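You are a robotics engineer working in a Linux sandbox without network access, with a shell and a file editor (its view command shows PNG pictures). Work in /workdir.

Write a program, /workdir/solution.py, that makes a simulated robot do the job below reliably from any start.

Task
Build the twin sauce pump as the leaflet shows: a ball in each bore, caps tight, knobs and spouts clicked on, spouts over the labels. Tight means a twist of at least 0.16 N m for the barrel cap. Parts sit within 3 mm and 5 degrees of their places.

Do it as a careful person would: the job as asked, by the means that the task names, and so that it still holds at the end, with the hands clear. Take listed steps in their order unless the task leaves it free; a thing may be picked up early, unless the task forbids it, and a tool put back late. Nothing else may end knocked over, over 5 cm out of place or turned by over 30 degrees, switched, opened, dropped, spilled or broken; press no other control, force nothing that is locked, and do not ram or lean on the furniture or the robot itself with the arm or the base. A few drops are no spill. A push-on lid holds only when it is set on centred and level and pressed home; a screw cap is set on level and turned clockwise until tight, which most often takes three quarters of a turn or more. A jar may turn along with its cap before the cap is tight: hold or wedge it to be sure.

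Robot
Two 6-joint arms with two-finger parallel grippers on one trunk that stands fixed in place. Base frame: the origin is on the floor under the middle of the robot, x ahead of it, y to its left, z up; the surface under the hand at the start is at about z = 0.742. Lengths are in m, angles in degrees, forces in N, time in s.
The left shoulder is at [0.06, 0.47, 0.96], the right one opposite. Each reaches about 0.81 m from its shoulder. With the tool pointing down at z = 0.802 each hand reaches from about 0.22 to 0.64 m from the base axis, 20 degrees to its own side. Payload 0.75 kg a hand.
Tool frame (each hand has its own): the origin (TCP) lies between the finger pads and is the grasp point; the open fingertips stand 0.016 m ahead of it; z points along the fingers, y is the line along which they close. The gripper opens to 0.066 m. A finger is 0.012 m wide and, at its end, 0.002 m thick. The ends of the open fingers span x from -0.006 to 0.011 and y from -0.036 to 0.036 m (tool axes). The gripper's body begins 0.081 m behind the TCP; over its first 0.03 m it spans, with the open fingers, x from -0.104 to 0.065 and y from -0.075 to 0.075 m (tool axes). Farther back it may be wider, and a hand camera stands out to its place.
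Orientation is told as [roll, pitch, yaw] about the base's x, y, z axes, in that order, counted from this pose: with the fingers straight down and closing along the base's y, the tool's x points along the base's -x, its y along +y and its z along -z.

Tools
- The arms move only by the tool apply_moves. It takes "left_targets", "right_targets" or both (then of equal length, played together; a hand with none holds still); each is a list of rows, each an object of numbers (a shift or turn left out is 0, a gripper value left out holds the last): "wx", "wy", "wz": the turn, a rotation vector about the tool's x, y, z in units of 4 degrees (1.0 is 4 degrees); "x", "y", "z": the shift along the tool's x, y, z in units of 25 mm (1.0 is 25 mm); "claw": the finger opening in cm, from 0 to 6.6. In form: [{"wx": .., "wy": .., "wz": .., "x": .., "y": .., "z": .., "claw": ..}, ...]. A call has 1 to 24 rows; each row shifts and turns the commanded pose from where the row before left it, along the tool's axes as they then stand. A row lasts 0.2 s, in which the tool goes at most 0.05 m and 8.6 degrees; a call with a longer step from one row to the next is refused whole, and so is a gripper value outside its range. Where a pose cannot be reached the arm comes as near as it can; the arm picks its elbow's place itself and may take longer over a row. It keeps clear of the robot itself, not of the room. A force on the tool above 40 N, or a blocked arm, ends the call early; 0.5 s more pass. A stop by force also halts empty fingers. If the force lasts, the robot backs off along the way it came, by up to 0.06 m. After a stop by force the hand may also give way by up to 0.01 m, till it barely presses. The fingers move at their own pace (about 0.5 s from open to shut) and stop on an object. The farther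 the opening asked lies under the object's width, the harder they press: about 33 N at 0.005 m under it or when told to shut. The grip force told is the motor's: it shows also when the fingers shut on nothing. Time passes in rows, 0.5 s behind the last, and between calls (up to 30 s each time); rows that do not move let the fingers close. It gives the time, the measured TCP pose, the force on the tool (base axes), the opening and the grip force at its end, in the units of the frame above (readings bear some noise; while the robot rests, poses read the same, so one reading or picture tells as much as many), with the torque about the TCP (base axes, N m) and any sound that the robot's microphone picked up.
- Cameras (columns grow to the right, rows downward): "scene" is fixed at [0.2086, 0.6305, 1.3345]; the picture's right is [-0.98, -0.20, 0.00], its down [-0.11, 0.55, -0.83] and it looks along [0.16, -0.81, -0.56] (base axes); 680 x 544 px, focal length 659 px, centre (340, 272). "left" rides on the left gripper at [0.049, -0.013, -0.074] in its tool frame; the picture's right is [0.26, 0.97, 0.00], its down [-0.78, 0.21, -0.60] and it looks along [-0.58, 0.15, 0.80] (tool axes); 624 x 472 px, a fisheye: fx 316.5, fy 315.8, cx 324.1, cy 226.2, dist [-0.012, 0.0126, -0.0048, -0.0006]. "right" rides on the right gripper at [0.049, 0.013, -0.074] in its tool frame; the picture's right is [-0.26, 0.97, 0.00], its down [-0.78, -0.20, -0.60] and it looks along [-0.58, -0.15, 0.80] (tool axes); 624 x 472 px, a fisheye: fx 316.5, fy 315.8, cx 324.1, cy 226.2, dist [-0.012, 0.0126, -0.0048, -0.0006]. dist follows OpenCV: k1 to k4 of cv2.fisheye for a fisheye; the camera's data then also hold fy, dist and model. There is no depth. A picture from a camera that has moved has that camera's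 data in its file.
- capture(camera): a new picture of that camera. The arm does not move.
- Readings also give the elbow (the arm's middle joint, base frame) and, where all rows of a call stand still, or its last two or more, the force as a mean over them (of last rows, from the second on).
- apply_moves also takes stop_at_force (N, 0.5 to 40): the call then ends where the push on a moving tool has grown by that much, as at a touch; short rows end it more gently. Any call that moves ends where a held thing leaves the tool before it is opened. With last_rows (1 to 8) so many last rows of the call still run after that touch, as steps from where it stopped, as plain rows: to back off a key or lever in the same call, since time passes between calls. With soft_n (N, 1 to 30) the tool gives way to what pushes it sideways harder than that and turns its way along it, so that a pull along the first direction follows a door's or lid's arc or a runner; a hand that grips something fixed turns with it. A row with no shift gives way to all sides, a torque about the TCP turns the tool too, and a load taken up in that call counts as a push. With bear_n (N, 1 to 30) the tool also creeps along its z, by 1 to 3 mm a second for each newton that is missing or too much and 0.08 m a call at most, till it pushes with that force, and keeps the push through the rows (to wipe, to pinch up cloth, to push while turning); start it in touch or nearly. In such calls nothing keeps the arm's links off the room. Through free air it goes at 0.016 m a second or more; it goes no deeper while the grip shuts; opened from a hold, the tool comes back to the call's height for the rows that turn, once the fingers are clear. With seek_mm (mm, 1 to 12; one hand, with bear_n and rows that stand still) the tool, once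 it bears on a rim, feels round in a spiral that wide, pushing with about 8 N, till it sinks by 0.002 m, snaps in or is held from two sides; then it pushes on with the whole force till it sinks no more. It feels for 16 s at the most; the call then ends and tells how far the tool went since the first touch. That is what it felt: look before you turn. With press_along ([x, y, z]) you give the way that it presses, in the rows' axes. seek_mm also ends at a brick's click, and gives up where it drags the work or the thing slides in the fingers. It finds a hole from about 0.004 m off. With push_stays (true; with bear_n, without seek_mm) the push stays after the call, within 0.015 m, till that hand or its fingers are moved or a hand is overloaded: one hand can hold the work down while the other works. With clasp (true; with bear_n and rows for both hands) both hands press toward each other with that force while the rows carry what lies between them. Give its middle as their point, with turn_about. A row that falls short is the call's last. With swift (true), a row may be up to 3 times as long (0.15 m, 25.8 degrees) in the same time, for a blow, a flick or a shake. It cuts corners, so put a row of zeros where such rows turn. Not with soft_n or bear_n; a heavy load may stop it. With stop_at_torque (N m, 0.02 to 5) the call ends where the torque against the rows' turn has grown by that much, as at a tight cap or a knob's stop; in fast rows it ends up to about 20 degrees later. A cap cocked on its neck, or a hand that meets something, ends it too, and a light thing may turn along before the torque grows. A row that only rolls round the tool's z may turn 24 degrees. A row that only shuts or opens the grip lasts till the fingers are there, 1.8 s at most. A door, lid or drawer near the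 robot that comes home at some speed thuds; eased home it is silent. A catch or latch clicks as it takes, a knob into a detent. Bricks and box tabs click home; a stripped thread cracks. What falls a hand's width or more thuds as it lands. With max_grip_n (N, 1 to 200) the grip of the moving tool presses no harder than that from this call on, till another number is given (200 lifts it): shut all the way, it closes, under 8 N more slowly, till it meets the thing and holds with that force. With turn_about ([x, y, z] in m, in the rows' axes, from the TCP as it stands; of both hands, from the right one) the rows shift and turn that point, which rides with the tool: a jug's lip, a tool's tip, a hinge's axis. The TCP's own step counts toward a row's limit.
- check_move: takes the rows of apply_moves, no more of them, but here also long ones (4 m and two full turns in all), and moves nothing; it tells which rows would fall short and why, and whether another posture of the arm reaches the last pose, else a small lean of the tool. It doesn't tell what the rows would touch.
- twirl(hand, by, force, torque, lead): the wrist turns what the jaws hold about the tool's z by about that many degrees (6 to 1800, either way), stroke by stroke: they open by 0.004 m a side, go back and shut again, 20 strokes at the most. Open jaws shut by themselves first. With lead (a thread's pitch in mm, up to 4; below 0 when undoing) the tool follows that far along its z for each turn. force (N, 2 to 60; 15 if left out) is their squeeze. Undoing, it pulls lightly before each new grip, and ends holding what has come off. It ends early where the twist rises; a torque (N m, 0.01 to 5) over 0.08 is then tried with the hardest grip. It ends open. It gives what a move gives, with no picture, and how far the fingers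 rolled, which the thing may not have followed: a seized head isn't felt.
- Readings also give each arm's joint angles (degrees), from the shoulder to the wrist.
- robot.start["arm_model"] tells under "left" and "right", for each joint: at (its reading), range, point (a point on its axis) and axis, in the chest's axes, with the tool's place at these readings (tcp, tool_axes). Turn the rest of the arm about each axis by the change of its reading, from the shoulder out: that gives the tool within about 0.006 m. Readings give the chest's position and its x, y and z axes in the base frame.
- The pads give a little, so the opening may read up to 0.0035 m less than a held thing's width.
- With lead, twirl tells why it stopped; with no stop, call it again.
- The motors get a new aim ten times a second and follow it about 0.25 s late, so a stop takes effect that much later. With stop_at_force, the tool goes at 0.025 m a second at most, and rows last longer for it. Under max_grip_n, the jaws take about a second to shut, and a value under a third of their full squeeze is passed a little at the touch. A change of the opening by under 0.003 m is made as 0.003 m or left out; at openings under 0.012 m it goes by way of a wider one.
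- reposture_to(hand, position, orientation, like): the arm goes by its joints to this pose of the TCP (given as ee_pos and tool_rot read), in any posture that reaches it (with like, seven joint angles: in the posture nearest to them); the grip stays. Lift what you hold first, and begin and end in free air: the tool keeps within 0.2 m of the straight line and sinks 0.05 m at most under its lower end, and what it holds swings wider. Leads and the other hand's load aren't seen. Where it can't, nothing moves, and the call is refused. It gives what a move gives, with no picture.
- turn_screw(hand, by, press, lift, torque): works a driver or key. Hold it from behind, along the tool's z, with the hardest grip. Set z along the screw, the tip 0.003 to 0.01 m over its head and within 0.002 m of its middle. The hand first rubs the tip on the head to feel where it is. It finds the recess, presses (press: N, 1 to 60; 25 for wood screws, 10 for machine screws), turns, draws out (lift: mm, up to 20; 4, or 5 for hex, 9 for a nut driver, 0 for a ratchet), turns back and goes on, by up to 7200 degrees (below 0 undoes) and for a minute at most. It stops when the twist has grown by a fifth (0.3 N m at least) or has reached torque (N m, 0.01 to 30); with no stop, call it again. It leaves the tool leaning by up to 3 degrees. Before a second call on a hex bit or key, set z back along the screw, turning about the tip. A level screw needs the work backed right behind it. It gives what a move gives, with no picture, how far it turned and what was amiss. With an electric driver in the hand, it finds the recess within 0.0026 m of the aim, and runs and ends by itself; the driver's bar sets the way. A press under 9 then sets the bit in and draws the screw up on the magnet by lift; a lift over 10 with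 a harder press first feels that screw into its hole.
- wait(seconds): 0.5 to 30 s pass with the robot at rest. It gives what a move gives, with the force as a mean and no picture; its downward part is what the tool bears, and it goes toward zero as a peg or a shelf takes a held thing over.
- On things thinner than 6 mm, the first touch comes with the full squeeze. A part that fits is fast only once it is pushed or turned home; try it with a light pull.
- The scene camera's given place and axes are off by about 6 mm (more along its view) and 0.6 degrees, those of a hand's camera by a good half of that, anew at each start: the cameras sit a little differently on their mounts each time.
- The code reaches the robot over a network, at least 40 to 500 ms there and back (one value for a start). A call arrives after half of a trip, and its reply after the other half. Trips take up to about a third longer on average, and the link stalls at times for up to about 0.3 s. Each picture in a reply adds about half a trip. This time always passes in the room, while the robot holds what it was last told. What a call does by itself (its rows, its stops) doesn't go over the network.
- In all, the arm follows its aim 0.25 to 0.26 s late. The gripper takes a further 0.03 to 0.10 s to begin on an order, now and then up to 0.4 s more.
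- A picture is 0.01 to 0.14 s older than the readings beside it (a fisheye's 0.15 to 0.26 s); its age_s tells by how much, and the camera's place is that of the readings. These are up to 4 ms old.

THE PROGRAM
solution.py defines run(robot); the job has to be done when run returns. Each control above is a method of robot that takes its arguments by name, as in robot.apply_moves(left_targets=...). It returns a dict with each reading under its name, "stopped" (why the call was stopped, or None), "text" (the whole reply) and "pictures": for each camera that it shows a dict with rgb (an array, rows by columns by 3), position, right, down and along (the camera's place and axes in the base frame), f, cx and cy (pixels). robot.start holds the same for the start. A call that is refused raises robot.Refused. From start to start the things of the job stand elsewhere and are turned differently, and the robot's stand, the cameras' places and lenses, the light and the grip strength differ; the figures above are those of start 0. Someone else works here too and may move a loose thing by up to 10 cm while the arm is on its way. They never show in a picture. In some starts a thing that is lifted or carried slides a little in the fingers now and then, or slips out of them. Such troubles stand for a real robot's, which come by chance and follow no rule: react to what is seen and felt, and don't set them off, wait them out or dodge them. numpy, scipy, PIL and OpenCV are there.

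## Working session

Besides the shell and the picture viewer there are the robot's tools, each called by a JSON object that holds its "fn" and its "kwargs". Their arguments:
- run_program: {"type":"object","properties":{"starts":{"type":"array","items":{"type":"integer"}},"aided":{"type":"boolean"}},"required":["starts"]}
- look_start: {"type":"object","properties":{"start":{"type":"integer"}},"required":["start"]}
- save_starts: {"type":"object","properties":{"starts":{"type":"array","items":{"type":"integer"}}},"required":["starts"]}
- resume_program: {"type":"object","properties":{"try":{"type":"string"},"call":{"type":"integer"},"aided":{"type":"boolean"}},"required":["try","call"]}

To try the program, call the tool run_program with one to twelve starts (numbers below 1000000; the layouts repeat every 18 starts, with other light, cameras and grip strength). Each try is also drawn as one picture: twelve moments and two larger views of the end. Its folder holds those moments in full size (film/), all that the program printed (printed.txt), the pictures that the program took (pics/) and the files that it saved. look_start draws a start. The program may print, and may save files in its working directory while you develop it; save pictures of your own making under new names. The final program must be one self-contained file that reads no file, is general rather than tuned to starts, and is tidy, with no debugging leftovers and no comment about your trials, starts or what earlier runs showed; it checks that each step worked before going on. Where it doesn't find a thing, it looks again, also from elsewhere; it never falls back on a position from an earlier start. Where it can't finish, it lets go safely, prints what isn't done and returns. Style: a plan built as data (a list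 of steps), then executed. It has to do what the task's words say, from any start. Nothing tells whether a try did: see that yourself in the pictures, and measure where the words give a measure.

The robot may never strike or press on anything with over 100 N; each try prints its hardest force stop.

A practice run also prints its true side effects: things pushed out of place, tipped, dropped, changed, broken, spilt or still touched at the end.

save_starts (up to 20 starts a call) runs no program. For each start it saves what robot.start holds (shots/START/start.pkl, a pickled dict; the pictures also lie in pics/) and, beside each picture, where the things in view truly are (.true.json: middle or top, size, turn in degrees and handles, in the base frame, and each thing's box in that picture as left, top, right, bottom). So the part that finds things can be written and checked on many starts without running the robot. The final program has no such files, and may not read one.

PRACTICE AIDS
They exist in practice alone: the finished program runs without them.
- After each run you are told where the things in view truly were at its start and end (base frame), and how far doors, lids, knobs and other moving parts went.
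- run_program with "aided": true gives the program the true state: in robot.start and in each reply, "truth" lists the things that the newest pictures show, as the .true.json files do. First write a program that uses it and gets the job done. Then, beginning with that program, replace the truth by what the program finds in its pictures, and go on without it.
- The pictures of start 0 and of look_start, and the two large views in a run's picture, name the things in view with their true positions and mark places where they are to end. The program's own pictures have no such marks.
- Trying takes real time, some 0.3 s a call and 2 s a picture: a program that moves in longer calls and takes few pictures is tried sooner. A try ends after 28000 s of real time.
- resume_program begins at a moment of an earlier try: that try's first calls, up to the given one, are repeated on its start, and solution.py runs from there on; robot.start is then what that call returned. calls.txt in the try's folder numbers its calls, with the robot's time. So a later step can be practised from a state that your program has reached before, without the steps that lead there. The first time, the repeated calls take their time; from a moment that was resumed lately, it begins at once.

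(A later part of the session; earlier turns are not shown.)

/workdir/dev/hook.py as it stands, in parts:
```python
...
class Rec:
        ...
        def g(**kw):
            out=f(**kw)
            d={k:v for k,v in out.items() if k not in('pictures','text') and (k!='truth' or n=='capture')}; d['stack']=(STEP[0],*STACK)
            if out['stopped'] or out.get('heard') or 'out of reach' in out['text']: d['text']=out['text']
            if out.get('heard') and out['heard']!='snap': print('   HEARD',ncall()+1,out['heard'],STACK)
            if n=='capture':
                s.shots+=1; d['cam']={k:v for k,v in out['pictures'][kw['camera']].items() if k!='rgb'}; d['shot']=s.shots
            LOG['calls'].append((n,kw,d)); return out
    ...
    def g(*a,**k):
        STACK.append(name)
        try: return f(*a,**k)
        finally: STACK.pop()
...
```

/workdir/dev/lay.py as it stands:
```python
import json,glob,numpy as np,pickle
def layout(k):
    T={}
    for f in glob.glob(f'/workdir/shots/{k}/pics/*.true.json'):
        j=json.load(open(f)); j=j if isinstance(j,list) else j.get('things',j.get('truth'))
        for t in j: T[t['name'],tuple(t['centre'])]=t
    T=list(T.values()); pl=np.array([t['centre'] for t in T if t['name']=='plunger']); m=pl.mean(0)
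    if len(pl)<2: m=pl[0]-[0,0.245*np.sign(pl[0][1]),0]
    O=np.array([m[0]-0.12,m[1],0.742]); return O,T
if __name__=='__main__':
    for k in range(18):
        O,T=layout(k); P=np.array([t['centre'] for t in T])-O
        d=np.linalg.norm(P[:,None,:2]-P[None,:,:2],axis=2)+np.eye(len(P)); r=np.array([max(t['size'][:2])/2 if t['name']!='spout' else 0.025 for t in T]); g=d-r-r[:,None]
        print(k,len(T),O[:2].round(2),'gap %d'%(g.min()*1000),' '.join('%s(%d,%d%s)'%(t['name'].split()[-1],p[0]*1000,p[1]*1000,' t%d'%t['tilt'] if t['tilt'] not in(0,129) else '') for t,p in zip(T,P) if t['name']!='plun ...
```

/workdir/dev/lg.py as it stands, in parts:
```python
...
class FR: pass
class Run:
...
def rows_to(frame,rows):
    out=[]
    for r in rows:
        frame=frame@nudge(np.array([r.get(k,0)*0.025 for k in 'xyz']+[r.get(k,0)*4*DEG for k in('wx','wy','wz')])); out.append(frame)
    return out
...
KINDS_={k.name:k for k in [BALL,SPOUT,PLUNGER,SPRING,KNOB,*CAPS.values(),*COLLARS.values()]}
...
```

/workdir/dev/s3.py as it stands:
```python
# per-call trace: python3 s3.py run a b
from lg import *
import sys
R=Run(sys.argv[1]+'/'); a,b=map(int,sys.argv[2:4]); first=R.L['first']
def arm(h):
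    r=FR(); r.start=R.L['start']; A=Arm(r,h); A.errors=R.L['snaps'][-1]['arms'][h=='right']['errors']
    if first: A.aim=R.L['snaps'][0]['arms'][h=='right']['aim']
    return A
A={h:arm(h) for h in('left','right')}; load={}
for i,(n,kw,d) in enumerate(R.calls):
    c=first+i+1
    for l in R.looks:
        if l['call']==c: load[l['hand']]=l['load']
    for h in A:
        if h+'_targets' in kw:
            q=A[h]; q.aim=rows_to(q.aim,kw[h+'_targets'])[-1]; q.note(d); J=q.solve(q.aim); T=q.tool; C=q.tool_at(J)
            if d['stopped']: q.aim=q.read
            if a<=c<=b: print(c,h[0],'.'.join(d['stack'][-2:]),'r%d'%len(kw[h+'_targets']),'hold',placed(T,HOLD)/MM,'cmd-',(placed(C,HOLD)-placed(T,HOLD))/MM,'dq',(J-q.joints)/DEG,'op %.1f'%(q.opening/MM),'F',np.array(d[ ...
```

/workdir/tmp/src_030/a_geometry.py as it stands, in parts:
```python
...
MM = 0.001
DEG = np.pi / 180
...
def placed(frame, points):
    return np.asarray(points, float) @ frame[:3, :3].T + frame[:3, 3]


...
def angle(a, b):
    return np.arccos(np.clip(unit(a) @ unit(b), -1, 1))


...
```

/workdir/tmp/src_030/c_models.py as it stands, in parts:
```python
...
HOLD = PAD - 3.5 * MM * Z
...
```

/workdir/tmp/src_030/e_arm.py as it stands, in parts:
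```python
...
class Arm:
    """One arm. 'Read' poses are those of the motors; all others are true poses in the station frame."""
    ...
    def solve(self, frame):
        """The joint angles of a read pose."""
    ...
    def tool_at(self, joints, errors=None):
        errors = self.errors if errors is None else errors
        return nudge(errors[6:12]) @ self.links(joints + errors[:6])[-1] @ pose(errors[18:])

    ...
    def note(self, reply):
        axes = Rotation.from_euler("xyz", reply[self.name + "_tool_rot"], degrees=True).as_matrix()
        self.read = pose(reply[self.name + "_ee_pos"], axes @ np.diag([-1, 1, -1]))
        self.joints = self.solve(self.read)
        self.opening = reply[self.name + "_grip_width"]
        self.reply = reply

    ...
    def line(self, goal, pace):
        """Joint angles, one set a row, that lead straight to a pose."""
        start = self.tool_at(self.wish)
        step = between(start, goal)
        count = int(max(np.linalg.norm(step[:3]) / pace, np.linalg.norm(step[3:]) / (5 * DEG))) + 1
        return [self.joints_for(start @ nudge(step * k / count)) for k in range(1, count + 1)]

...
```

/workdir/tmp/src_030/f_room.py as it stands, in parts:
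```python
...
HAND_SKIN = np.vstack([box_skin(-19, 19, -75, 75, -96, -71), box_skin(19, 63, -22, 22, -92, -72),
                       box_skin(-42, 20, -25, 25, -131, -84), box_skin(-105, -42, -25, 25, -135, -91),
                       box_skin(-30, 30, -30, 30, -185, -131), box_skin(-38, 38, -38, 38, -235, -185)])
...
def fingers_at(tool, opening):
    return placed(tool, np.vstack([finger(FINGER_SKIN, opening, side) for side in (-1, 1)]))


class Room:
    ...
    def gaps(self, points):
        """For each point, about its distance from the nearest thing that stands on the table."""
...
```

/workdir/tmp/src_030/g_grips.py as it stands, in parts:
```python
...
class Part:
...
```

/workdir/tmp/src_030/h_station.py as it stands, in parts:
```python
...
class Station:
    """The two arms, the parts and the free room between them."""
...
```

```bash
cd /workdir/dev && cat > s8.py <<'EOF'
# when things on the table appear at new places
from lg import *
import sys
for n in sys.argv[1:]:
    R=Run(n+'/'); O,T=lay.layout(int(n.split('start')[1])%18)
    known=[(t['name'],np.array(t['centre'])-O) for t in T]; last={}
    for l in R.looks:
        for t in l['truth'] or []:
            c=np.array(t['centre'])-O
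            if c[2]>0.03 or 'body' in t['name']: continue
            d=[np.linalg.norm(c-k) if a==t['name'] else 9 for a,k in known]; i=int(np.argmin(d))
            if d[i]>0.012:
                believed=min([np.linalg.norm(placed(p,KINDS_[a].shape.middle)-c) for a,p,q in l['parts'] if a.split()[-1]==t['name'].split()[-1]],default=9)
                if believed>0.02 and l['held'] is None and l['tag']!='cal' or (l['tag']=='cal'):
                    gone=[(k/MM).round().tolist()[:2] for j,(a,k) in enumerate(known) if a==t['name']]
                    print(n,'shot',l['shot'],'call',l['call'],l['stack'],t['name'],(c/MM).round(),'tilt',t['tilt'],'same kind at',gone,'last seen',[last.get(j) for j,(a,k) in enumerate(known) if a==t['name']])
                known.append((t['name'],c))
            else: last[i]=l['shot']
EOF
python3 s8.py 030_start0 030_start2 030_start3 030_start5 030_start6 030_start7 030_start10 030_start11 030_start17 029_start1 029_start3 029_start9 028_start0; cat ../runs/030_start6/printed.txt; ls ../runs/030_start6
```

```text
030_start0 shot 34 call 94 (1, 'set_on', 'check', 'peer') valve ball [25. 50. 19.] tilt 97 same kind at [[-129.0, 268.0], [167.0, -88.0], [58.0, 178.0], [-107.0, 64.0]] last seen [32, 33, 33, 33]
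030_start0 shot 38 call 125 (2, 'set_on', 'check', 'peer') valve ball [-21.  50.  19.] tilt 10 same kind at [[-129.0, 268.0], [167.0, -88.0], [58.0, 178.0], [-107.0, 64.0], [25.0, 50.0]] last seen [32, 38, 36, 37, 38]
030_start0 shot 41 call 153 (3, 'set_on', 'check', 'peer') valve ball [ 25. -50.  19.] tilt 84 same kind at [[-129.0, 268.0], [167.0, -88.0], [58.0, 178.0], [-107.0, 64.0], [25.0, 50.0], [-21.0, 50.0]] last seen [32, 39, 36, 40, 41, 40]
030_start0 shot 44 call 179 (4, 'set_on', 'check', 'peer') valve ball [-21. -50.  19.] tilt 39 same kind at [[-129.0, 268.0], [167.0, -88.0], [58.0, 178.0], [-107.0, 64.0], [25.0, 50.0], [-21.0, 50.0], [25.0, -50.0]] last seen [32, 39, 36, 42, 44, 44, 44]
030_start2 shot 34 call 95 (1, 'set_on', 'check', 'peer') valve ball [25. 50. 19.] tilt 72 same kind at [[-17.0, 298.0], [-79.0, 112.0], [-44.0, -129.0], [-119.0, -244.0]] last seen [32, 33, 33, 33]
030_start2 shot 38 call 123 (2, 'set_on', 'check', 'peer') valve ball [-21.  50.  19.] tilt 137 same kind at [[-17.0, 298.0], [-79.0, 112.0], [-44.0, -129.0], [-119.0, -244.0], [25.0, 50.0]] last seen [32, 36, 37, 37, 38]
030_start2 shot 41 call 151 (3, 'set_on', 'check', 'peer') valve ball [ 25. -50.  19.] tilt 78 same kind at [[-17.0, 298.0], [-79.0, 112.0], [-44.0, -129.0], [-119.0, -244.0], [25.0, 50.0], [-21.0, 50.0]] last seen [32, 36, 41, 39, 41, 41]
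030_start2 shot 44 call 178 (4, 'set_on', 'check', 'peer') valve ball [-21. -50.  19.] tilt 16 same kind at [[-17.0, 298.0], [-79.0, 112.0], [-44.0, -129.0], [-119.0, -244.0], [25.0, 50.0], [-21.0, 50.0], [25.0, -50.0]] last seen [32, 36, 42, 39, 44, 44, 43]
030_start3 shot 34 call 96 (1, 'set_on', 'check', 'peer') valve ball [25. 50. 19.] tilt 140 same kind at [[83.0, 161.0], [-44.0, 152.0], [180.0, -178.0], [111.0, -291.0]] last seen [32, 33, 33, 33]
030_start3 shot 38 call 125 (2, 'set_on', 'check', 'peer') valve ball [-21.  50.  19.] tilt 123 same kind at [[83.0, 161.0], [-44.0, 152.0], [180.0, -178.0], [111.0, -291.0], [25.0, 50.0]] last seen [32, 36, 37, 37, 38]
030_start3 shot 41 call 154 (3, 'set_on', 'check', 'peer') valve ball [ 25. -50.  19.] tilt 99 same kind at [[83.0, 161.0], [-44.0, 152.0], [180.0, -178.0], [111.0, -291.0], [25.0, 50.0], [-21.0, 50.0]] last seen [32, 36, 41, 39, 41, 41]
030_start3 shot 44 call 182 (4, 'set_on', 'check', 'peer') valve ball [-21. -50.  19.] tilt 106 same kind at [[83.0, 161.0], [-44.0, 152.0], [180.0, -178.0], [111.0, -291.0], [25.0, 50.0], [-21.0, 50.0], [25.0, -50.0]] last seen [32, 36, 42, 39, 44, 44, 43]
030_start5 shot 34 call 97 (1, 'set_on', 'check', 'peer') valve ball [25. 50. 19.] tilt 28 same kind at [[168.0, 224.0], [-158.0, 161.0], [33.0, 163.0], [-172.0, -106.0]] last seen [32, 33, 33, 33]
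030_start5 shot 38 call 125 (2, 'set_on', 'check', 'peer') valve ball [-21.  50.  19.] tilt 100 same kind at [[168.0, 224.0], [-158.0, 161.0], [33.0, 163.0], [-172.0, -106.0], [25.0, 50.0]] last seen [32, 38, 36, 37, 38]
030_start5 shot 41 call 153 (3, 'set_on', 'check', 'peer') valve ball [ 25. -50.  19.] tilt 30 same kind at [[168.0, 224.0], [-158.0, 161.0], [33.0, 163.0], [-172.0, -106.0], [25.0, 50.0], [-21.0, 50.0]] last seen [32, 41, 36, 39, 41, 41]
030_start5 shot 44 call 179 (4, 'set_on', 'check', 'peer') valve ball [-21. -50.  19.] tilt 29 same kind at [[168.0, 224.0], [-158.0, 161.0], [33.0, 163.0], [-172.0, -106.0], [25.0, 50.0], [-21.0, 50.0], [25.0, -50.0]] last seen [32, 42, 36, 39, 44, 43, 43]
030_start6 shot 34 call 94 (1, 'set_on', 'check', 'peer') valve ball [25. 50. 19.] tilt 91 same kind at [[32.0, 296.0], [-14.0, 226.0], [134.0, -115.0], [-52.0, -184.0]] last seen [32, 33, 33, 33]
030_start6 shot 38 call 122 (2, 'set_on', 'check', 'peer') valve ball [-21.  50.  19.] tilt 70 same kind at [[32.0, 296.0], [-14.0, 226.0], [134.0, -115.0], [-52.0, -184.0], [25.0, 50.0]] last seen [32, 36, 37, 37, 38]
030_start6 shot 41 call 150 (3, 'set_on', 'check', 'peer') valve ball [ 25. -50.  19.] tilt 25 same kind at [[32.0, 296.0], [-14.0, 226.0], [134.0, -115.0], [-52.0, -184.0], [25.0, 50.0], [-21.0, 50.0]] last seen [32, 36, 41, 39, 41, 41]
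030_start6 shot 44 call 180 (4, 'set_on', 'check', 'peer') valve ball [-21. -50.  19.] tilt 87 same kind at [[32.0, 296.0], [-14.0, 226.0], [134.0, -115.0], [-52.0, -184.0], [25.0, 50.0], [-21.0, 50.0], [25.0, -50.0]] last seen [32, 36, 42, 39, 44, 44, 43]
030_start6 shot 110 call 928 (16, 'click_on', 'insert', 'fetch', 'carry_out', 'take') plunger knob [ 84. -31.  12.] tilt 0 same kind at [[98.0, 66.0], [-77.0, -298.0]] last seen [109, 109]
030_start7 shot 34 call 95 (1, 'set_on', 'check', 'peer') valve ball [25. 50. 19.] tilt 56 same kind at [[-51.0, 122.0], [135.0, 61.0], [167.0, 15.0], [-130.0, -211.0]] last seen [32, 33, 33, 33]
030_start7 shot 38 call 127 (2, 'set_on', 'check', 'peer') valve ball [-21.  50.  19.] tilt 58 same kind at [[-51.0, 122.0], [135.0, 61.0], [167.0, 15.0], [-130.0, -211.0], [25.0, 50.0]] last seen [32, 36, 37, 37, 38]
030_start7 shot 41 call 154 (3, 'set_on', 'check', 'peer') valve ball [ 25. -50.  19.] tilt 84 same kind at [[-51.0, 122.0], [135.0, 61.0], [167.0, 15.0], [-130.0, -211.0], [25.0, 50.0], [-21.0, 50.0]] last seen [32, 36, 41, 39, 41, 41]
030_start7 shot 44 call 180 (4, 'set_on', 'check', 'peer') valve ball [-21. -50.  19.] tilt 56 same kind at [[-51.0, 122.0], [135.0, 61.0], [167.0, 15.0], [-130.0, -211.0], [25.0, 50.0], [-21.0, 50.0], [25.0, -50.0]] last seen [32, 36, 42, 39, 44, 44, 43]
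030_start10 shot 34 call 94 (1, 'set_on', 'check', 'peer') valve ball [25. 50. 19.] tilt 123 same kind at [[162.0, 222.0], [-44.0, 299.0], [-102.0, -29.0], [64.0, -287.0]] last seen [34, 32, 33, 33]
030_start10 shot 38 call 125 (2, 'set_on', 'check', 'peer') valve ball [-21.  50.  19.] tilt 54 same kind at [[162.0, 222.0], [-44.0, 299.0], [-102.0, -29.0], [64.0, -287.0], [25.0, 50.0]] last seen [36, 32, 37, 37, 37]
030_start10 shot 44 call 182 (4, 'set_on', 'check', 'peer') valve ball [-21. -50.  19.] tilt 24 same kind at [[162.0, 222.0], [-44.0, 299.0], [-102.0, -29.0], [64.0, -287.0], [25.0, 50.0], [-21.0, 50.0]] last seen [36, 32, 42, 39, 44, 44]
030_start11 shot 34 call 96 (1, 'set_on', 'check', 'peer') valve ball [25. 50. 19.] tilt 143 same kind at [[156.0, -195.0], [126.0, -72.0], [-84.0, -277.0], [177.0, -252.0]] last seen [34, 32, 33, 33]
030_start11 shot 38 call 127 (2, 'set_on', 'check', 'peer') valve ball [-21.  50.  19.] tilt 49 same kind at [[156.0, -195.0], [126.0, -72.0], [-84.0, -277.0], [177.0, -252.0], [25.0, 50.0]] last seen [36, 32, 37, 37, 37]
030_start11 shot 41 call 156 (3, 'set_on', 'check', 'peer') valve ball [ 25. -50.  19.] tilt 89 same kind at [[156.0, -195.0], [126.0, -72.0], [-84.0, -277.0], [177.0, -252.0], [25.0, 50.0], [-21.0, 50.0]] last seen [36, 32, 39, 40, 41, 41]
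030_start11 shot 44 call 184 (4, 'set_on', 'check', 'peer') valve ball [-21. -50.  19.] tilt 160 same kind at [[156.0, -195.0], [126.0, -72.0], [-84.0, -277.0], [177.0, -252.0], [25.0, 50.0], [-21.0, 50.0], [25.0, -50.0]] last seen [36, 32, 39, 42, 44, 44, 44]
030_start17 shot 34 call 95 (1, 'set_on', 'check', 'peer') valve ball [25. 50. 19.] tilt 175 same kind at [[49.0, 268.0], [42.0, 174.0], [81.0, -50.0], [-23.0, -124.0]] last seen [32, 33, 33, 33]
030_start17 shot 38 call 123 (2, 'set_on', 'check', 'peer') valve ball [-21.  50.  19.] tilt 109 same kind at [[49.0, 268.0], [42.0, 174.0], [81.0, -50.0], [-23.0, -124.0], [25.0, 50.0]] last seen [32, 36, 37, 37, 38]
030_start17 shot 41 call 150 (3, 'set_on', 'check', 'peer') valve ball [ 25. -50.  19.] tilt 17 same kind at [[49.0, 268.0], [42.0, 174.0], [81.0, -50.0], [-23.0, -124.0], [25.0, 50.0], [-21.0, 50.0]] last seen [32, 36, 41, 39, 41, 41]
030_start17 shot 44 call 183 (4, 'set_on', 'check', 'peer') valve ball [-21. -50.  19.] tilt 79 same kind at [[49.0, 268.0], [42.0, 174.0], [81.0, -50.0], [-23.0, -124.0], [25.0, 50.0], [-21.0, 50.0], [25.0, -50.0]] last seen [32, 36, 42, 39, 44, 44, 43]
The pump is built.
calls 1029 pics 126 t 1815 cpu 102 real 1993
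calls.txt
film
film.png
log.pkl
pics
printed.txt
solution.pyTraceback (most recent call last):
  File "/workdir/dev/s8.py", line 5, in <module>
    R=Run(n+'/'); O,T=lay.layout(int(n.split('start')[1])%18)
  File "/workdir/dev/lg.py", line 7, in __init__
    s.dir=sorted(glob.glob(f'/workdir/runs/{name}*' if name[-1]!='/' else f'/workdir/runs/{name[:-1]}'))[0]; s.L=pickle.load(open(s.dir+'/log.pkl','rb'))
                                                                                                                             ~~~~^^^^^^^^^^^^^^^^^^^^^^^
FileNotFoundError: [Errno 2] No such file or directory: '/workdir/runs/028_start0/log.pkl'
```

```bash
cd /workdir/dev && python3 - <<'EOF'
from lg import *
R=Run('030_start6/'); O,T=lay.layout(6)
for l in R.looks:
    if l['shot']>=108:
        print(l['shot'],l['call'],l['hand'],l['stack'][-3:],'hold',(placed(l['tool'],HOLD)/MM).round(),[(t['name'].split()[-1],((np.array(t['centre'])-O)/MM).round().tolist()) for t in l['truth'] if 'collar' in t['name'] or 'knob' in t['name'] or 'body' in t['name']])
EOF
python3 s3.py 030_start6 945 985; tail -n +940 ../runs/030_start6/calls.txt | head -3
```

```text
108 920 right ('insert', 'slide_on', 'measure') hold [ 26. -49. 134.] [('collar', [24.0, 51.0, 133.0]), ('collar', [25.0, -49.0, 133.0]), ('knob', [98.0, 66.0, 12.0]), ('knob', [-77.0, -298.0, 12.0])]
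109 924 right (15, 'set_on', 'check') hold [ 25. -48. 180.] [('collar', [24.0, 51.0, 133.0]), ('collar', [25.0, -49.0, 133.0]), ('knob', [98.0, 66.0, 12.0]), ('knob', [-77.0, -298.0, 12.0])]
110 928 left ('fetch', 'carry_out', 'take') hold [95. 68. 54.] [('collar', [24.0, 51.0, 133.0]), ('collar', [25.0, -49.0, 133.0]), ('knob', [84.0, -31.0, 12.0]), ('knob', [-77.0, -298.0, 12.0])]
111 932 left ('take', 'seek', 'peer') hold [133.  83. 138.] [('collar', [24.0, 51.0, 133.0]), ('collar', [25.0, -49.0, 133.0]), ('knob', [84.0, -31.0, 12.0]), ('knob', [-77.0, -298.0, 12.0])]
112 934 left ('take', 'seek', 'peer') hold [ 78. 143. 138.] [('collar', [24.0, 51.0, 133.0]), ('collar', [25.0, -49.0, 133.0]), ('knob', [84.0, -31.0, 12.0]), ('knob', [-77.0, -298.0, 12.0])]
113 936 left ('take', 'seek', 'peer') hold [ -3.  83. 140.] [('collar', [24.0, 51.0, 133.0]), ('collar', [25.0, -49.0, 133.0]), ('knob', [84.0, -31.0, 12.0]), ('knob', [-77.0, -298.0, 12.0])]
114 938 left ('take', 'seek', 'peer') hold [ 65.  22. 132.] [('collar', [24.0, 51.0, 133.0]), ('collar', [25.0, -49.0, 133.0]), ('knob', [84.0, -31.0, 12.0]), ('knob', [-77.0, -298.0, 12.0])]
115 942 left ('fetch', 'carry_out', 'take') hold [ 87. -31.  62.] [('collar', [24.0, 51.0, 133.0]), ('collar', [25.0, -49.0, 133.0]), ('knob', [84.0, -31.0, 12.0]), ('knob', [-77.0, -298.0, 12.0])]
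116 947 left ('take', 'seek', 'peer') hold [101.   8. 122.] [('collar', [24.0, 51.0, 133.0]), ('collar', [25.0, -49.0, 133.0]), ('knob', [84.0, -31.0, 12.0]), ('knob', [-77.0, -298.0, 12.0])]
117 949 left ('take', 'seek', 'peer') hold [-51.  33. 119.] [('collar', [24.0, 51.0, 133.0]), ('collar', [25.0, -49.0, 133.0]), ('knob', [84.0, -31.0, 12.0]), ('knob', [-77.0, -298.0, 12.0])]
118 952 right ('take', 'seek', 'peer') hold [  45. -125.  135.] [('collar', [24.0, 51.0, 133.0]), ('collar', [25.0, -49.0, 133.0]), ('knob', [84.0, -31.0, 12.0]), ('knob', [-77.0, -298.0, 12.0])]
119 957 left ('fetch', 'carry_out', 'take') hold [ 86. -26.  54.] [('collar', [24.0, 51.0, 133.0]), ('collar', [25.0, -49.0, 133.0]), ('knob', [84.0, -31.0, 12.0]), ('knob', [-77.0, -298.0, 12.0])]
120 974 left ('insert', 'hover', 'measure') hold [ 19.  49. 189.] [('collar', [24.0, 51.0, 133.0]), ('collar', [178.0, -86.0, 6.0]), ('knob', [19.0, 49.0, 190.0]), ('knob', [-77.0, -298.0, 12.0])]
121 984 left ('insert', 'slide_on', 'measure') hold [ 25.  50. 156.] [('collar', [24.0, 51.0, 133.0]), ('collar', [178.0, -86.0, 6.0]), ('knob', [25.0, 51.0, 157.0]), ('knob', [-77.0, -298.0, 12.0])]
122 991 left (16, 'click_on', 'check') hold [ 26.  52. 192.] [('collar', [24.0, 52.0, 133.0]), ('collar', [178.0, -86.0, 6.0]), ('knob', [25.0, 51.0, 155.0]), ('knob', [-77.0, -298.0, 12.0])]
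123 996 right ('fetch', 'carry_out', 'take') hold [ -78. -296.   61.] [('collar', [24.0, 52.0, 133.0]), ('collar', [178.0, -86.0, 6.0]), ('knob', [25.0, 51.0, 155.0]), ('knob', [-77.0, -298.0, 12.0])]
124 1010 right ('insert', 'hover', 'measure') hold [ 25. -49. 185.] [('collar', [24.0, 52.0, 133.0]), ('collar', [178.0, -86.0, 6.0]), ('knob', [25.0, 51.0, 155.0]), ('knob', [24.0, -50.0, 186.0])]
125 1021 right ('insert', 'slide_on', 'measure') hold [ 26. -48. 156.] [('collar', [24.0, 52.0, 133.0]), ('collar', [178.0, -86.0, 6.0]), ('knob', [25.0, 51.0, 155.0]), ('knob', [25.0, -49.0, 157.0])]
126 1028 right (17, 'click_on', 'check') hold [ 27. -49. 196.] [('collar', [24.0, 52.0, 133.0]), ('collar', [178.0, -86.0, 6.0]), ('knob', [25.0, 51.0, 155.0]), ('knob', [25.0, -48.0, 155.0])]
945 l peer.go r24 hold [100.6   7.8 121.7] cmd- [-0.9 -1.2 10.3] dq [-0.1 -2.6  3.4 -0.2 -3.1  0.5] op 64.0 F [ 8 -6 -4]   
946 l peer.go r3 hold [100.8   8.  122. ] cmd- [-1.1 -1.4 10. ] dq [-0.1 -2.5  3.3 -0.3 -2.9  0.3] op 64.0 F [ 15 -10  -3]   
948 l peer.go r20 hold [-50.6  33.1 118.5] cmd- [ -2.5   3.2 -11.7] dq [ 0.   0.7  1.6 -0.  -2.4 -0.4] op 64.0 F [ 0 -1  4]   
950 l go.park r13 hold [-174.2  355.5  268.3] cmd- [-1.5  2.4 -3.6] dq [ 0.5 -0.8  1.3  0.1 -1.1  0. ] op 64.0 F [ 1 -1 -6]   
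951 r peer.go r17 hold [  45.3 -125.3  135.2] cmd- [-0.1  0.8 -1.1] dq [ 0.1 -0.   0.3 -0.2 -0.5 -0. ] op 66.0 F [-13 -12   0]   
953 l take.jaws r4 hold [-173.5  356.   269.9] cmd- [-2.3  2.  -5.2] dq [ 0.3 -0.6  1.5  0.1 -1.1 -0.1] op 64.0 F [ 3 -2 -2]   
954 r go.park r17 hold [-179.  -479.5  268.7] cmd- [-2.2 -0.6 -0.1] dq [ 0.6 -0.2  0.1 -0.6  0.4  1.1] op 66.0 F [8 2 2]   
955 l take.go r24 hold [ 74.8 -21.5  78.5] cmd- [ 1.1 -0.7 -5.4] dq [ 0.1 -0.2  1.7 -0.8 -2.2  0.9] op 64.0 F [-14  11   1]   
956 l take.go r4 hold [ 86.2 -25.8  54.1] cmd- [-1.2 -2.3 -5.8] dq [-0.1 -0.5  2.3 -0.9 -2.6  1. ] op 64.0 F [-15  12   3]   
958 l grasp.jaws r4 hold [ 87.8 -27.   54.2] cmd- [-2.8 -1.1 -5.9] dq [-0.1 -0.4  2.2 -1.  -1.9  0.8] op 46.0 F [ 2 -2  2]   
959 l grasp.approach r2 hold [ 86.7 -30.9  56.9] cmd- [-2.9 -1.1 -4. ] dq [-0.  -1.   3.1 -1.4 -2.5  1.6] op 46.0 F [-15  13   0]   
960 l approach.lower r3 hold [ 85.6 -30.9  47.8] cmd- [-3.9  0.2 -8.3] dq [-0.  -0.3  2.3 -1.  -1.7  1.1] op 46.0 F [ 3 -2  3]   
961 l approach.lower r3 hold [ 85.3 -29.2  38.2] cmd- [-4.3 -2.  -7.8] dq [-0.3 -0.5  2.8 -1.  -2.5  1.5] op 45.9 F [-12  10   4]   
962 l approach.lower r2 hold [ 86.9 -31.2  35.6] cmd- [-6.3 -1.7 -9. ] dq [-0.3 -0.3  2.5 -1.  -1.9  1.1] op 45.8 F [ 2 -1  3]   
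963 l approach.lower r2 hold [ 85.8 -30.2  31.7] cmd- [-6.8 -3.1 -8.1] dq [-0.4 -0.5  2.8 -1.4 -2.3  1.5] op 45.8 F [-15  13   3]   
964 l grasp.lower r3 hold [ 84.5 -30.8  21.8] cmd- [-6.2 -3.5 -6.5] dq [-0.5 -0.7  2.9 -1.  -2.5  1.4] op 45.9 F [-13  11   4]   
965 l grasp.lower r2 hold [ 85.4 -31.4  17. ] cmd- [-6.2 -4.2 -6.1] dq [-0.5 -0.4  2.3 -1.1 -2.1  1.2] op 45.9 F [-10  10   4]   
966 l grasp.lower r2 hold [ 86.4 -32.4  15.1] cmd- [-6.6 -4.3 -6.1] dq [-0.5 -0.6  2.7 -1.4 -2.4  1.3] op 46.0 F [-17  12   4]   
967 l grasp.lower r2 hold [ 86.9 -32.7  15.1] cmd- [-7.7 -4.  -7.1] dq [-0.5 -0.4  2.6 -1.4 -2.   1.1] op 46.0 F [ 3 -1  4]   
968 l grasp.lower r2 hold [ 86.1 -32.5  11.9] cmd- [-7.  -4.1 -6.1] dq [-0.5 -0.7  3.  -1.4 -2.5  1.1] op 45.9 F [-14  11   4]   
969 l shut.jaws r4 hold [ 85.8 -34.4  11.8] cmd- [-6.6 -2.3 -6. ] dq [-0.4 -0.7  2.8 -1.1 -2.   1.3] op 31.7 F [ 8 -4  3]   
970 l take.rise r8 hold [ 80.6 -34.6  59.3] cmd- [ 2.3 -3.5 17.3] dq [-0.  -2.7  2.5 -0.9 -2.1  1.3] op 31.7 F [ 4 -2 -6]   
971 l take.rise r2 hold [ 82.1 -35.6  72. ] cmd- [ 0.9 -2.3 12. ] dq [ 0.  -2.5  3.2 -1.1 -2.6  1.5] op 31.7 F [ 0  0 -4]   
972 l hover.go r24 hold [ 19.2  48.5 189. ] cmd- [ -2.5   0.3 -11. ] dq [-0.1  0.4  1.6 -0.3 -1.8 -0. ] op 31.7 F [1 0 5]   
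973 l hover.go r1 hold [ 19.1  48.6 188.7] cmd- [ -2.4   0.2 -10.7] dq [-0.1  0.4  1.5 -0.3 -1.8 -0.1] op 31.7 F [ 1 -1  4]   
975 l slide_on.approach r2 hold [ 21.   52.4 188.3] cmd- [-0.2 -1.6  2.5] dq [-0.2 -0.7  1.1  0.1 -1.9 -0.5] op 31.7 F [-2  2 -4]   
976 l approach.lower r2 hold [ 22.8  50.9 184.6] cmd- [ -2.3  -0.  -10.7] dq [-0.2  0.4  1.5 -0.1 -1.9 -0.4] op 31.7 F [-1  0  2]   
977 l approach.lower r2 hold [ 24.9  51.2 177.8] cmd- [-2.9 -0.1 -8.3] dq [-0.2  0.2  1.5 -0.1 -1.7 -0.3] op 31.7 F [-1  2  2]   
978 l approach.lower r2 hold [ 25.2  51.  175.3] cmd- [ -3.    0.1 -10.7] dq [-0.2  0.2  1.9 -0.3 -2.4 -0.1] op 31.7 F [0 0 3]   
979 l approach.lower r2 hold [ 25.3  51.2 170.9] cmd- [ -3.2   0.1 -11.2] dq [-0.2  0.3  1.9 -0.3 -2.3 -0.1] op 31.7 F [1 0 4]   
980 l approach.lower r2 hold [ 25.7  50.7 166.8] cmd- [ -3.7   0.6 -11. ] dq [-0.2  0.2  2.  -0.3 -2.4 -0.1] op 31.7 F [2 0 4]   
981 l slide_on.lower r2 hold [ 25.3  50.8 163.3] cmd- [ -3.6   0.8 -11.1] dq [-0.2  0.3  1.9 -0.3 -2.2 -0.1] op 31.7 F [ 2 -1  4]   
982 l slide_on.lower r2 hold [ 25.2  50.8 159.5] cmd- [ -3.6   1.1 -10.8] dq [-0.2  0.3  1.9 -0.2 -2.1 -0.2] op 31.7 F [ 1 -1  4]   
983 l slide_on.lower r2 hold [ 25.2  50.3 155.8] cmd- [ -3.7   1.6 -10.8] dq [-0.2  0.2  2.  -0.1 -2.2 -0.4] op 31.7 F [0 0 4]   
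985 l press.bear r5 hold [ 24.2  51.  155.3] cmd- [ -9.5   8.3 -25.3] dq [ 0.   1.2  2.4 -0.2 -0.7  0.1] op 31.7 F [ 6 -6 12]   
940 1648.6 s apply_moves
941 1652.7 s apply_moves
942 1653.0 s capture
```

```bash
cd /workdir/dev && cat > s9.py <<'EOF'
# clearance along the commanded rows: s9.py run a b
from lg import *
import sys
R=Run(sys.argv[1]+'/'); a,b=map(int,sys.argv[2:4]); first=R.L['first']
def arm(h):
    r=FR(); r.start=R.L['start']; A=Arm(r,h); A.errors=R.L['snaps'][-1]['arms'][h=='right']['errors']; A.sightings=[None]*9
    if first: A.aim=R.L['snaps'][0]['arms'][h=='right']['aim']
    return A
A={h:arm(h) for h in('left','right')}; st=Station.__new__(Station); st.arms=list(A.values()); st.leaflet=R.L['snaps'][-1]['station']['leaflet']
for i,(n,kw,d) in enumerate(R.calls):
    c=first+i+1
    for l in R.looks:
        if l['call']==c: st.pump=l['pump']; st.parts=[Part(KINDS_[x],p.copy(),q) for k,(x,p,q) in enumerate(l['parts']) if k!=l['held']]
    for h in A:
        if h+'_targets' in kw:
            q=A[h]; off=q.solve(q.aim)-q.joints; fr=rows_to(q.aim,kw[h+'_targets']); q.aim=fr[-1]; q.note(d)
            if a<=c<=b:
                room=st.room(); o=[]
                for f in fr+[None]:
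                    T=q.tool_at(q.solve(f)-off) if f is not None else q.tool
                    body=placed(T,HAND_SKIN); g=room.gaps(body); o.append('%.0f/%.0f'%(g.min()/MM,room.gaps(fingers_at(T,q.opening)).min()/MM))
                k=g.argmin(); print(c,h[0],'.'.join(d['stack'][-2:]),' '.join(o),'| tool pt',HAND_SKIN[k]/MM,'at',body[k]/MM,'z',T[:3,2].round(2),'y',T[:3,1].round(2))
            if d['stopped']: q.aim=q.read
EOF
python3 s9.py 030_start6 955 973
```

```text
955 l take.go 258/172 253/168 250/166 246/164 243/162 239/160 236/164 234/168 233/167 235/166 233/172 230/184 230/197 234/209 234/224 226/227 217/217 200/202 185/181 169/32 153/19 26/15 15/7 13/-2 13/2 | tool pt [ 19.  -53.6 -71. ] at [ 23.4  26.3 149.8] z [-0.  -0.4 -0.9] y [ 1.  0. -0.]
956 l take.go 8/-0 8/-0 8/-0 8/-0 8/2 | tool pt [ 19.  -64.3 -96. ] at [ 22.4  33.2 146.3] z [-0.  -0.4 -0.9] y [ 1.  0. -0.]
958 l grasp.jaws 8/7 8/7 8/7 8/7 7/7 | tool pt [ 19.  -64.3 -96. ] at [ 23.1  32.4 145.5] z [ 0.  -0.4 -0.9] y [ 1.  0. -0.]
959 l grasp.approach 10/5 10/5 10/5 | tool pt [ 19.  -64.3 -96. ] at [ 21.8  28.9 147.9] z [ 0.  -0.4 -0.9] y [ 1.  0. -0.]
960 l approach.lower 10/3 10/2 10/2 10/3 | tool pt [ 19.  -64.3 -96. ] at [ 20.6  29.7 138.2] z [ 0.  -0.4 -0.9] y [1. 0. 0.]
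961 l approach.lower 10/2 10/1 10/1 8/3 | tool pt [ 19.  -64.3 -96. ] at [ 21.3  31.4 129.3] z [-0.  -0.4 -0.9] y [ 1.  0. -0.]
962 l approach.lower 9/2 9/2 8/4 | tool pt [ 19.  -64.3 -96. ] at [ 22.4  31.2 125.1] z [ 0.  -0.5 -0.9] y [ 1. -0.  0.]
963 l approach.lower 8/3 8/3 8/4 | tool pt [ 19.  -64.3 -96. ] at [ 22.2  31.8 122.1] z [-0.  -0.4 -0.9] y [ 1.  0. -0.]
964 l grasp.lower 8/3 7/3 7/3 6/3 | tool pt [ 19.  -53.6 -79.3] at [32.3 24.5 97.2] z [-0.  -0.5 -0.9] y [ 1. -0. -0.]
965 l grasp.lower 5/1 5/1 4/2 | tool pt [ 19.  -64.3 -79.3] at [22.  24.6 91.7] z [-0.  -0.5 -0.9] y [ 1. -0. -0.]
966 l grasp.lower 5/1 5/1 5/1 | tool pt [ 19.  -64.3 -79.3] at [22.9 23.8 89.6] z [-0.  -0.5 -0.9] y [ 1. -0. -0.]
967 l grasp.lower 5/0 5/0 5/1 | tool pt [ 19.  -64.3 -79.3] at [23.2 23.6 89.3] z [-0.  -0.5 -0.9] y [ 1. -0. -0.]
968 l grasp.lower 4/0 4/0 3/0 | tool pt [ 19.  -64.3 -87.7] at [23.1 27.6 94. ] z [-0.  -0.5 -0.9] y [ 1. -0. -0.]
969 l shut.jaws 3/-3 3/-3 3/-3 3/-3 4/-2 | tool pt [ 19.  -64.3 -87.7] at [22.4 25.9 93.5] z [-0.  -0.5 -0.9] y [ 1. -0. -0.]
970 l take.rise 10/1 9/8 10/9 10/12 13/14 16/15 17/17 17/17 11/7 | tool pt [ 19.  -53.6 -96. ] at [ 30.   28.9 149.8] z [-0.  -0.5 -0.9] y [ 1. -0. -0.]
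971 l take.rise 14/8 14/8 16/10 | tool pt [ 19.  -53.6 -87.7] at [ 30.8  24.4 154.7] z [-0.  -0.5 -0.9] y [ 1. -0. -0.]
972 l hover.go 13/7 25/16 157/20 178/35 199/192 218/221 237/245 256/246 274/254 278/249 282/248 282/247 282/247 282/248 283/249 283/251 283/252 255/238 222/222 203/208 194/180 190/14 190/14 190/14 186/32 | tool pt [ 19.  -75.  -87.7] at [-74.3  41.3 272.8] z [ 0.3 -0.3 -0.9] y [ 0.7  0.7 -0. ]
973 l hover.go 186/32 186/32 | tool pt [ 19.  -75.  -87.7] at [-74.4  41.4 272.5] z [ 0.3 -0.3 -0.9] y [ 0.7  0.7 -0. ]
```

View /workdir/start0/pics/000_scene.png

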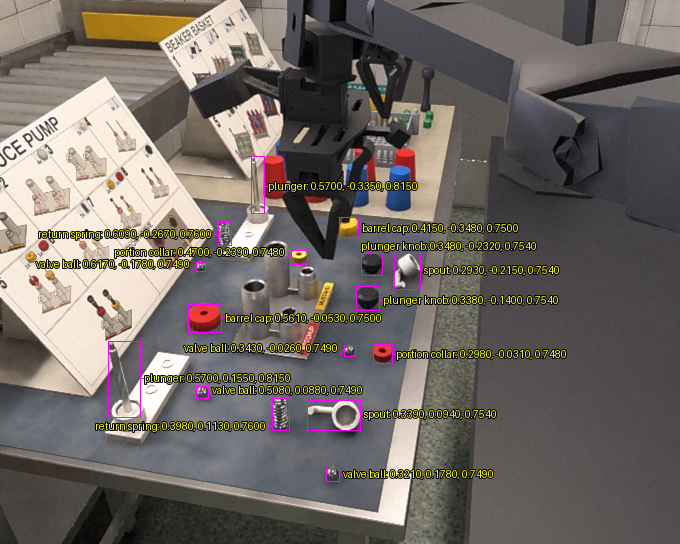

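```bash
cd /workdir/dev && cat > s10.py <<'EOF'
# strokes: twist (cmd-meas about z), sideways drift, height, opening
from lg import *
import sys
for n in sys.argv[1:]:
    R=Run(n+'/'); first=R.L['first']; O,_=lay.layout(int(n.split('start')[1])%18)
    def arm(h):
        r=FR(); r.start=R.L['start']; A=Arm(r,h); A.errors=R.L['snaps'][-1]['arms'][h=='right']['errors']
        if first: A.aim=R.L['snaps'][0]['arms'][h=='right']['aim']
        return A
    A={h:arm(h) for h in('left','right')}; line=[]; ref=None; LK={l['call']:l for l in R.looks}; out=[]
    for i,(nn,kw,d) in enumerate(R.calls):
        c=first+i+1
        if c in LK and LK[c]['stack'][0] in(10,11) and LK[c]['tag'] in('tighten','check'):
            l=LK[c]; t=[t for t in l['truth'] if 'body' in t['name']]; cp=[t for t in l['truth'] if 'cap' in t['name'] and t['centre'][2]>0.8 and (t['centre'][1]-O[1])*(21-2*l['stack'][0])>0]
            if line: out.append((step,' '.join(line)+' => '+(' cap (%.0f,%.0f) z%.0f a%.0f'%(*(np.array(cp[0]['centre'])-O)[:2]/MM,(cp[0]['centre'][2]-.742)/MM,cp[0]['yaw']) if cp else '')+(' body %.1f'%(t[0]['yaw']+90) if t else ''))); line=[]
        for h in A:
            if h+'_targets' in kw:
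                q=A[h]; q.aim=rows_to(q.aim,kw[h+'_targets'])[-1]; q.note(d); T=q.tool; C=q.tool_at(q.solve(q.aim))
                if d['stopped']: q.aim=q.read
                if 'stroke' in d['stack']:
                    step=d['stack'][0]
                    tw=Rotation.from_matrix(T[:3,:3]@C[:3,:3].T).as_rotvec()[2]/DEG; P=placed(T,HOLD*[0,1,1])
                    if d['stack'][-1]=='bear': ref=(tw,P,q.opening); line.append('c%d%s L%.0f z%.0f:'%(c,h[0],angle(T[:3,2],-Z)/DEG,P[2]/MM))
                    else: line.append(('<' if d['stack'][-1]=='swivel' else '')+'%.1f/%.0f'%(tw-ref[0],np.linalg.norm((P-ref[1])[:2])/MM)+('o%.0f'%(q.opening/MM) if abs(q.opening-ref[2])>0.7*MM else ''))
    for s in(10,11):
        o=[x for k,x in out if k==s]; print(n,s,len(o),'strokes'); [print('   ',x) for x in o[-int(__import__('os').environ.get('N',3)):]]
EOF
python3 s10.py 030_start0 030_start2 030_start3 030_start5 030_start6 030_start10 030_start11 030_start17
```

```text
030_start0 10 8 strokes
    c640r L16 z78: 0.2/1 0.0/1 0.0/2 0.6/3 1.2/3 1.4/4 1.7/4 =>  cap (21,51) z83 a100
    c658r L17 z82: 0.3/0 0.6/0 0.4/1 0.6/1 1.6/1 2.7/1 <0.3/1 =>  cap (20,51) z83 a13
    c677r L17 z80: 5.1/1 <0.7/1 =>  cap (20,51) z83 a9
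030_start0 11 4 strokes
    c772r L0 z84: 0.4/0 0.2/0 0.2/0 0.3/1 0.5/1 0.5/1 0.3/1 0.5/1 0.5/1 0.4/1 0.4/1 0.2/1 0.5/1 0.5/1 0.3/1 0.1/1 -0.0/1 0.1/1 0.2/1 -0.1/1 =>  cap (22,-50) z84 a104
    c806r L0 z83: 0.5/0 0.3/0 0.4/1 0.3/1 0.6/1 0.6/1 1.4/1 2.2/1 <-0.0/1 =>  cap (22,-50) z83 a-13
    c827r L0 z81: 6.3/1o44 <0.0/1o44 =>  cap (21,-50) z83 a-20
030_start2 10 4 strokes
    c550l L0 z84: 0.9/0 0.6/0 0.4/0 0.8/0 0.6/0 0.7/0 0.7/0 0.9/1 0.6/1 0.2/1 0.5/1 0.5/1 0.6/1 0.8/1 0.5/1 1.0/1 1.0/0 0.6/0 0.4/0 0.9/0 =>  cap (25,50) z84 a177
    c582l L0 z83: 0.7/1 0.9/0 0.6/1 0.9/0 1.1/0 0.9/0 1.1/0 2.6/0 <-0.1/0 =>  cap (24,50) z83 a61
    c602l L1 z82: 3.5/0 <0.0/0 =>  cap (24,50) z83 a53
030_start2 11 9 strokes
    c772l L9 z78: 0.2/0 1.1/1 0.5/1 1.0/1 2.0/1 <0.1/1 =>  cap (25,-48) z83 a-10
    c789l L10 z78: 1.9/0 1.9/4 3.9/7 <0.4/7 =>  cap (25,-48) z83 a-27
    c804l L10 z80: 2.7/1o44 <0.1/1o44 =>  cap (25,-48) z83 a-27
030_start3 10 4 strokes
    c536l L0 z85: 0.2/0 0.1/0 0.1/0 0.1/0 0.0/0 0.5/0 0.4/0 0.3/0 0.5/0 0.6/0 0.3/1 0.6/1 0.8/1 0.7/1 0.6/1 0.7/1 0.5/1 0.4/1 0.7/1 =>  cap (25,50) z84 a31
    c569l L1 z80: 0.3/0 0.1/0 0.3/1 0.1/1 -0.1/1 0.0/1 0.3/1 0.2/1 1.0/1 2.0/2 3.0/1o44 <-0.1/1o43 =>  cap (24,51) z83 a-118
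    c594l L0 z81: 3.1/1o44 <-0.0/1o44 =>  cap (24,51) z83 a-118
030_start3 11 4 strokes
    c690r L1 z86: 0.5/0 0.7/0 0.3/0 0.2/1 0.7/1 0.5/1 0.6/1 0.8/1 0.9/1 0.8/1 0.8/1 0.8/1 0.5/1 0.4/1 0.8/1 0.6/1 0.7/1 0.7/1 0.4/1 =>  cap (25,-49) z84 a1
    c721r L1 z81: 0.7/0 0.6/0 0.6/0 1.0/0 1.0/1 1.0/1 1.1/1 1.4/1 2.0/1 2.9/1 <0.0/1 =>  cap (25,-49) z83 a-146
    c743r L1 z80: 4.8/1 <0.0/1 =>  cap (25,-49) z83 a-149
030_start5 10 7 strokes
    c634l L16 z83: 0.5/0 0.5/0 0.3/1 0.3/1 0.7/1 1.6/1 1.9/1 2.0/1 =>  cap (23,52) z84 a-77
    c653l L16 z81: 0.3/0 0.4/0 0.6/1 0.8/1 0.9/1 1.5/2 2.1/2 <0.8/1 =>  cap (22,53) z83 a176
    c672l L16 z80: 1.3/1 1.9/5o43 <0.2/5o43 =>  cap (25,52) z83 a166
030_start5 11 13 strokes
    c892r L38 z81: 0.1/3 0.0/6 0.7/9 0.7/12 =>  cap (21,-60) z83 a95
    c908r L38 z81: -0.3/4 -0.6/7 -0.1/11 0.6/14 =>  cap (20,-62) z83 a35
    c924r L38 z78: 1.5/3 1.9/8o42 1.6/12o41 1.9/18o41 =>  cap (17,-65) z83 a21
030_start6 10 4 strokes
    c521l L0 z85: 0.2/0 0.4/0 0.3/0 0.6/0 0.4/0 0.4/0 0.6/0 0.5/0 0.6/0 0.6/0 0.6/0 0.3/0 0.3/0 0.7/0 0.2/0 0.8/0 0.3/0 0.6/0 0.6/0 0.2/0 =>  cap (23,52) z84 a121
    c554l L0 z80: 0.4/0 0.2/0 0.1/0 0.1/0 0.1/1 0.2/1 1.0/1 2.3/1 <-0.1/1 =>  cap (21,52) z83 a4
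    c575l L1 z81: 4.9/1 <-0.2/1 =>  cap (20,53) z83 a0
030_start6 11 9 strokes
    c741r L31 z83: 0.4/1 0.6/1 0.3/1 1.2/1 1.4/1 1.9/1 =>  cap (25,-48) z83 a-72
    c758r L31 z82: 0.3/0 -0.0/0 -0.0/0 0.9/1 2.1/1 3.1/2 =>  cap (24,-48) z83 a-161
    c775r L31 z81: 4.0/5o45 <1.2/4o44 =>  cap (25,-49) z83 a-162
030_start10 10 7 strokes
    c601l L16 z82: 0.7/0 0.8/1 0.2/1 0.5/1 0.9/1 0.9/1 1.3/1 2.1/2 =>  cap (24,51) z84 a92 body 0.0
    c621l L17 z82: 0.2/0 0.4/1 0.4/1 0.2/1 0.7/1 0.7/1 2.1/1 2.6/1 <0.9/1 =>  cap (24,52) z83 a-26 body 1.0
    c642l L17 z78: 3.4/1 <0.3/1 =>  cap (24,52) z83 a-31 body 1.0
030_start10 11 9 strokes
    c807r L17 z83: 0.7/0 0.8/0 0.6/1 1.0/1 1.1/1 1.7/1 =>  cap (24,-50) z83 a-10 body 0.0
    c825r L17 z80: -0.3/0 -0.3/0 -0.2/0 0.3/0 1.7/0 4.2/0 <0.8/0 =>  cap (24,-50) z83 a-95 body 0.0
    c844r L17 z79: 2.6/5 <0.1/5 =>  cap (24,-50) z83 a-95 body 0.0
030_start11 10 7 strokes
    c552l L16 z80: 0.8/0 0.5/0 0.9/1 0.5/1 1.2/1 1.2/1 1.7/1 2.1/2 =>  cap (24,51) z84 a-119
    c572l L17 z82: 0.6/0 0.6/0 0.6/1 0.5/1 1.0/1 1.1/1 1.8/1 2.9/1 =>  cap (24,51) z83 a122
    c593l L16 z81: 4.7/4o44 <0.7/4o44 =>  cap (23,50) z83 a118
030_start11 11 8 strokes
    c746r L17 z84: 0.8/0 0.6/1 0.3/1 0.7/1 0.9/1 0.9/2 1.5/2 =>  cap (18,-51) z84 a178
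    c764r L17 z81: 0.1/0 0.5/0 -0.0/0 0.8/1 0.7/0 1.2/0 1.8/0 <1.2/1 =>  cap (18,-51) z83 a76
    c783r L17 z80: 2.1/1 <-0.2/1 =>  cap (17,-52) z83 a67
030_start17 10 7 strokes
    c571l L17 z82: -0.2/0 -0.7/0 -0.3/1 -0.4/1 0.1/1 0.1/1 0.4/1 0.9/1 =>  cap (25,50) z84 a-58
    c591l L17 z82: 0.3/0 0.5/0 0.2/0 0.4/1 0.6/1 1.3/1 1.9/1 3.3/1 <0.9/1 =>  cap (25,50) z83 a-176
    c611l L16 z82: 1.9/4 0.9/12o32 6.8/10o0 =>  cap (41,43) z83 a-173
030_start17 11 0 strokes
```

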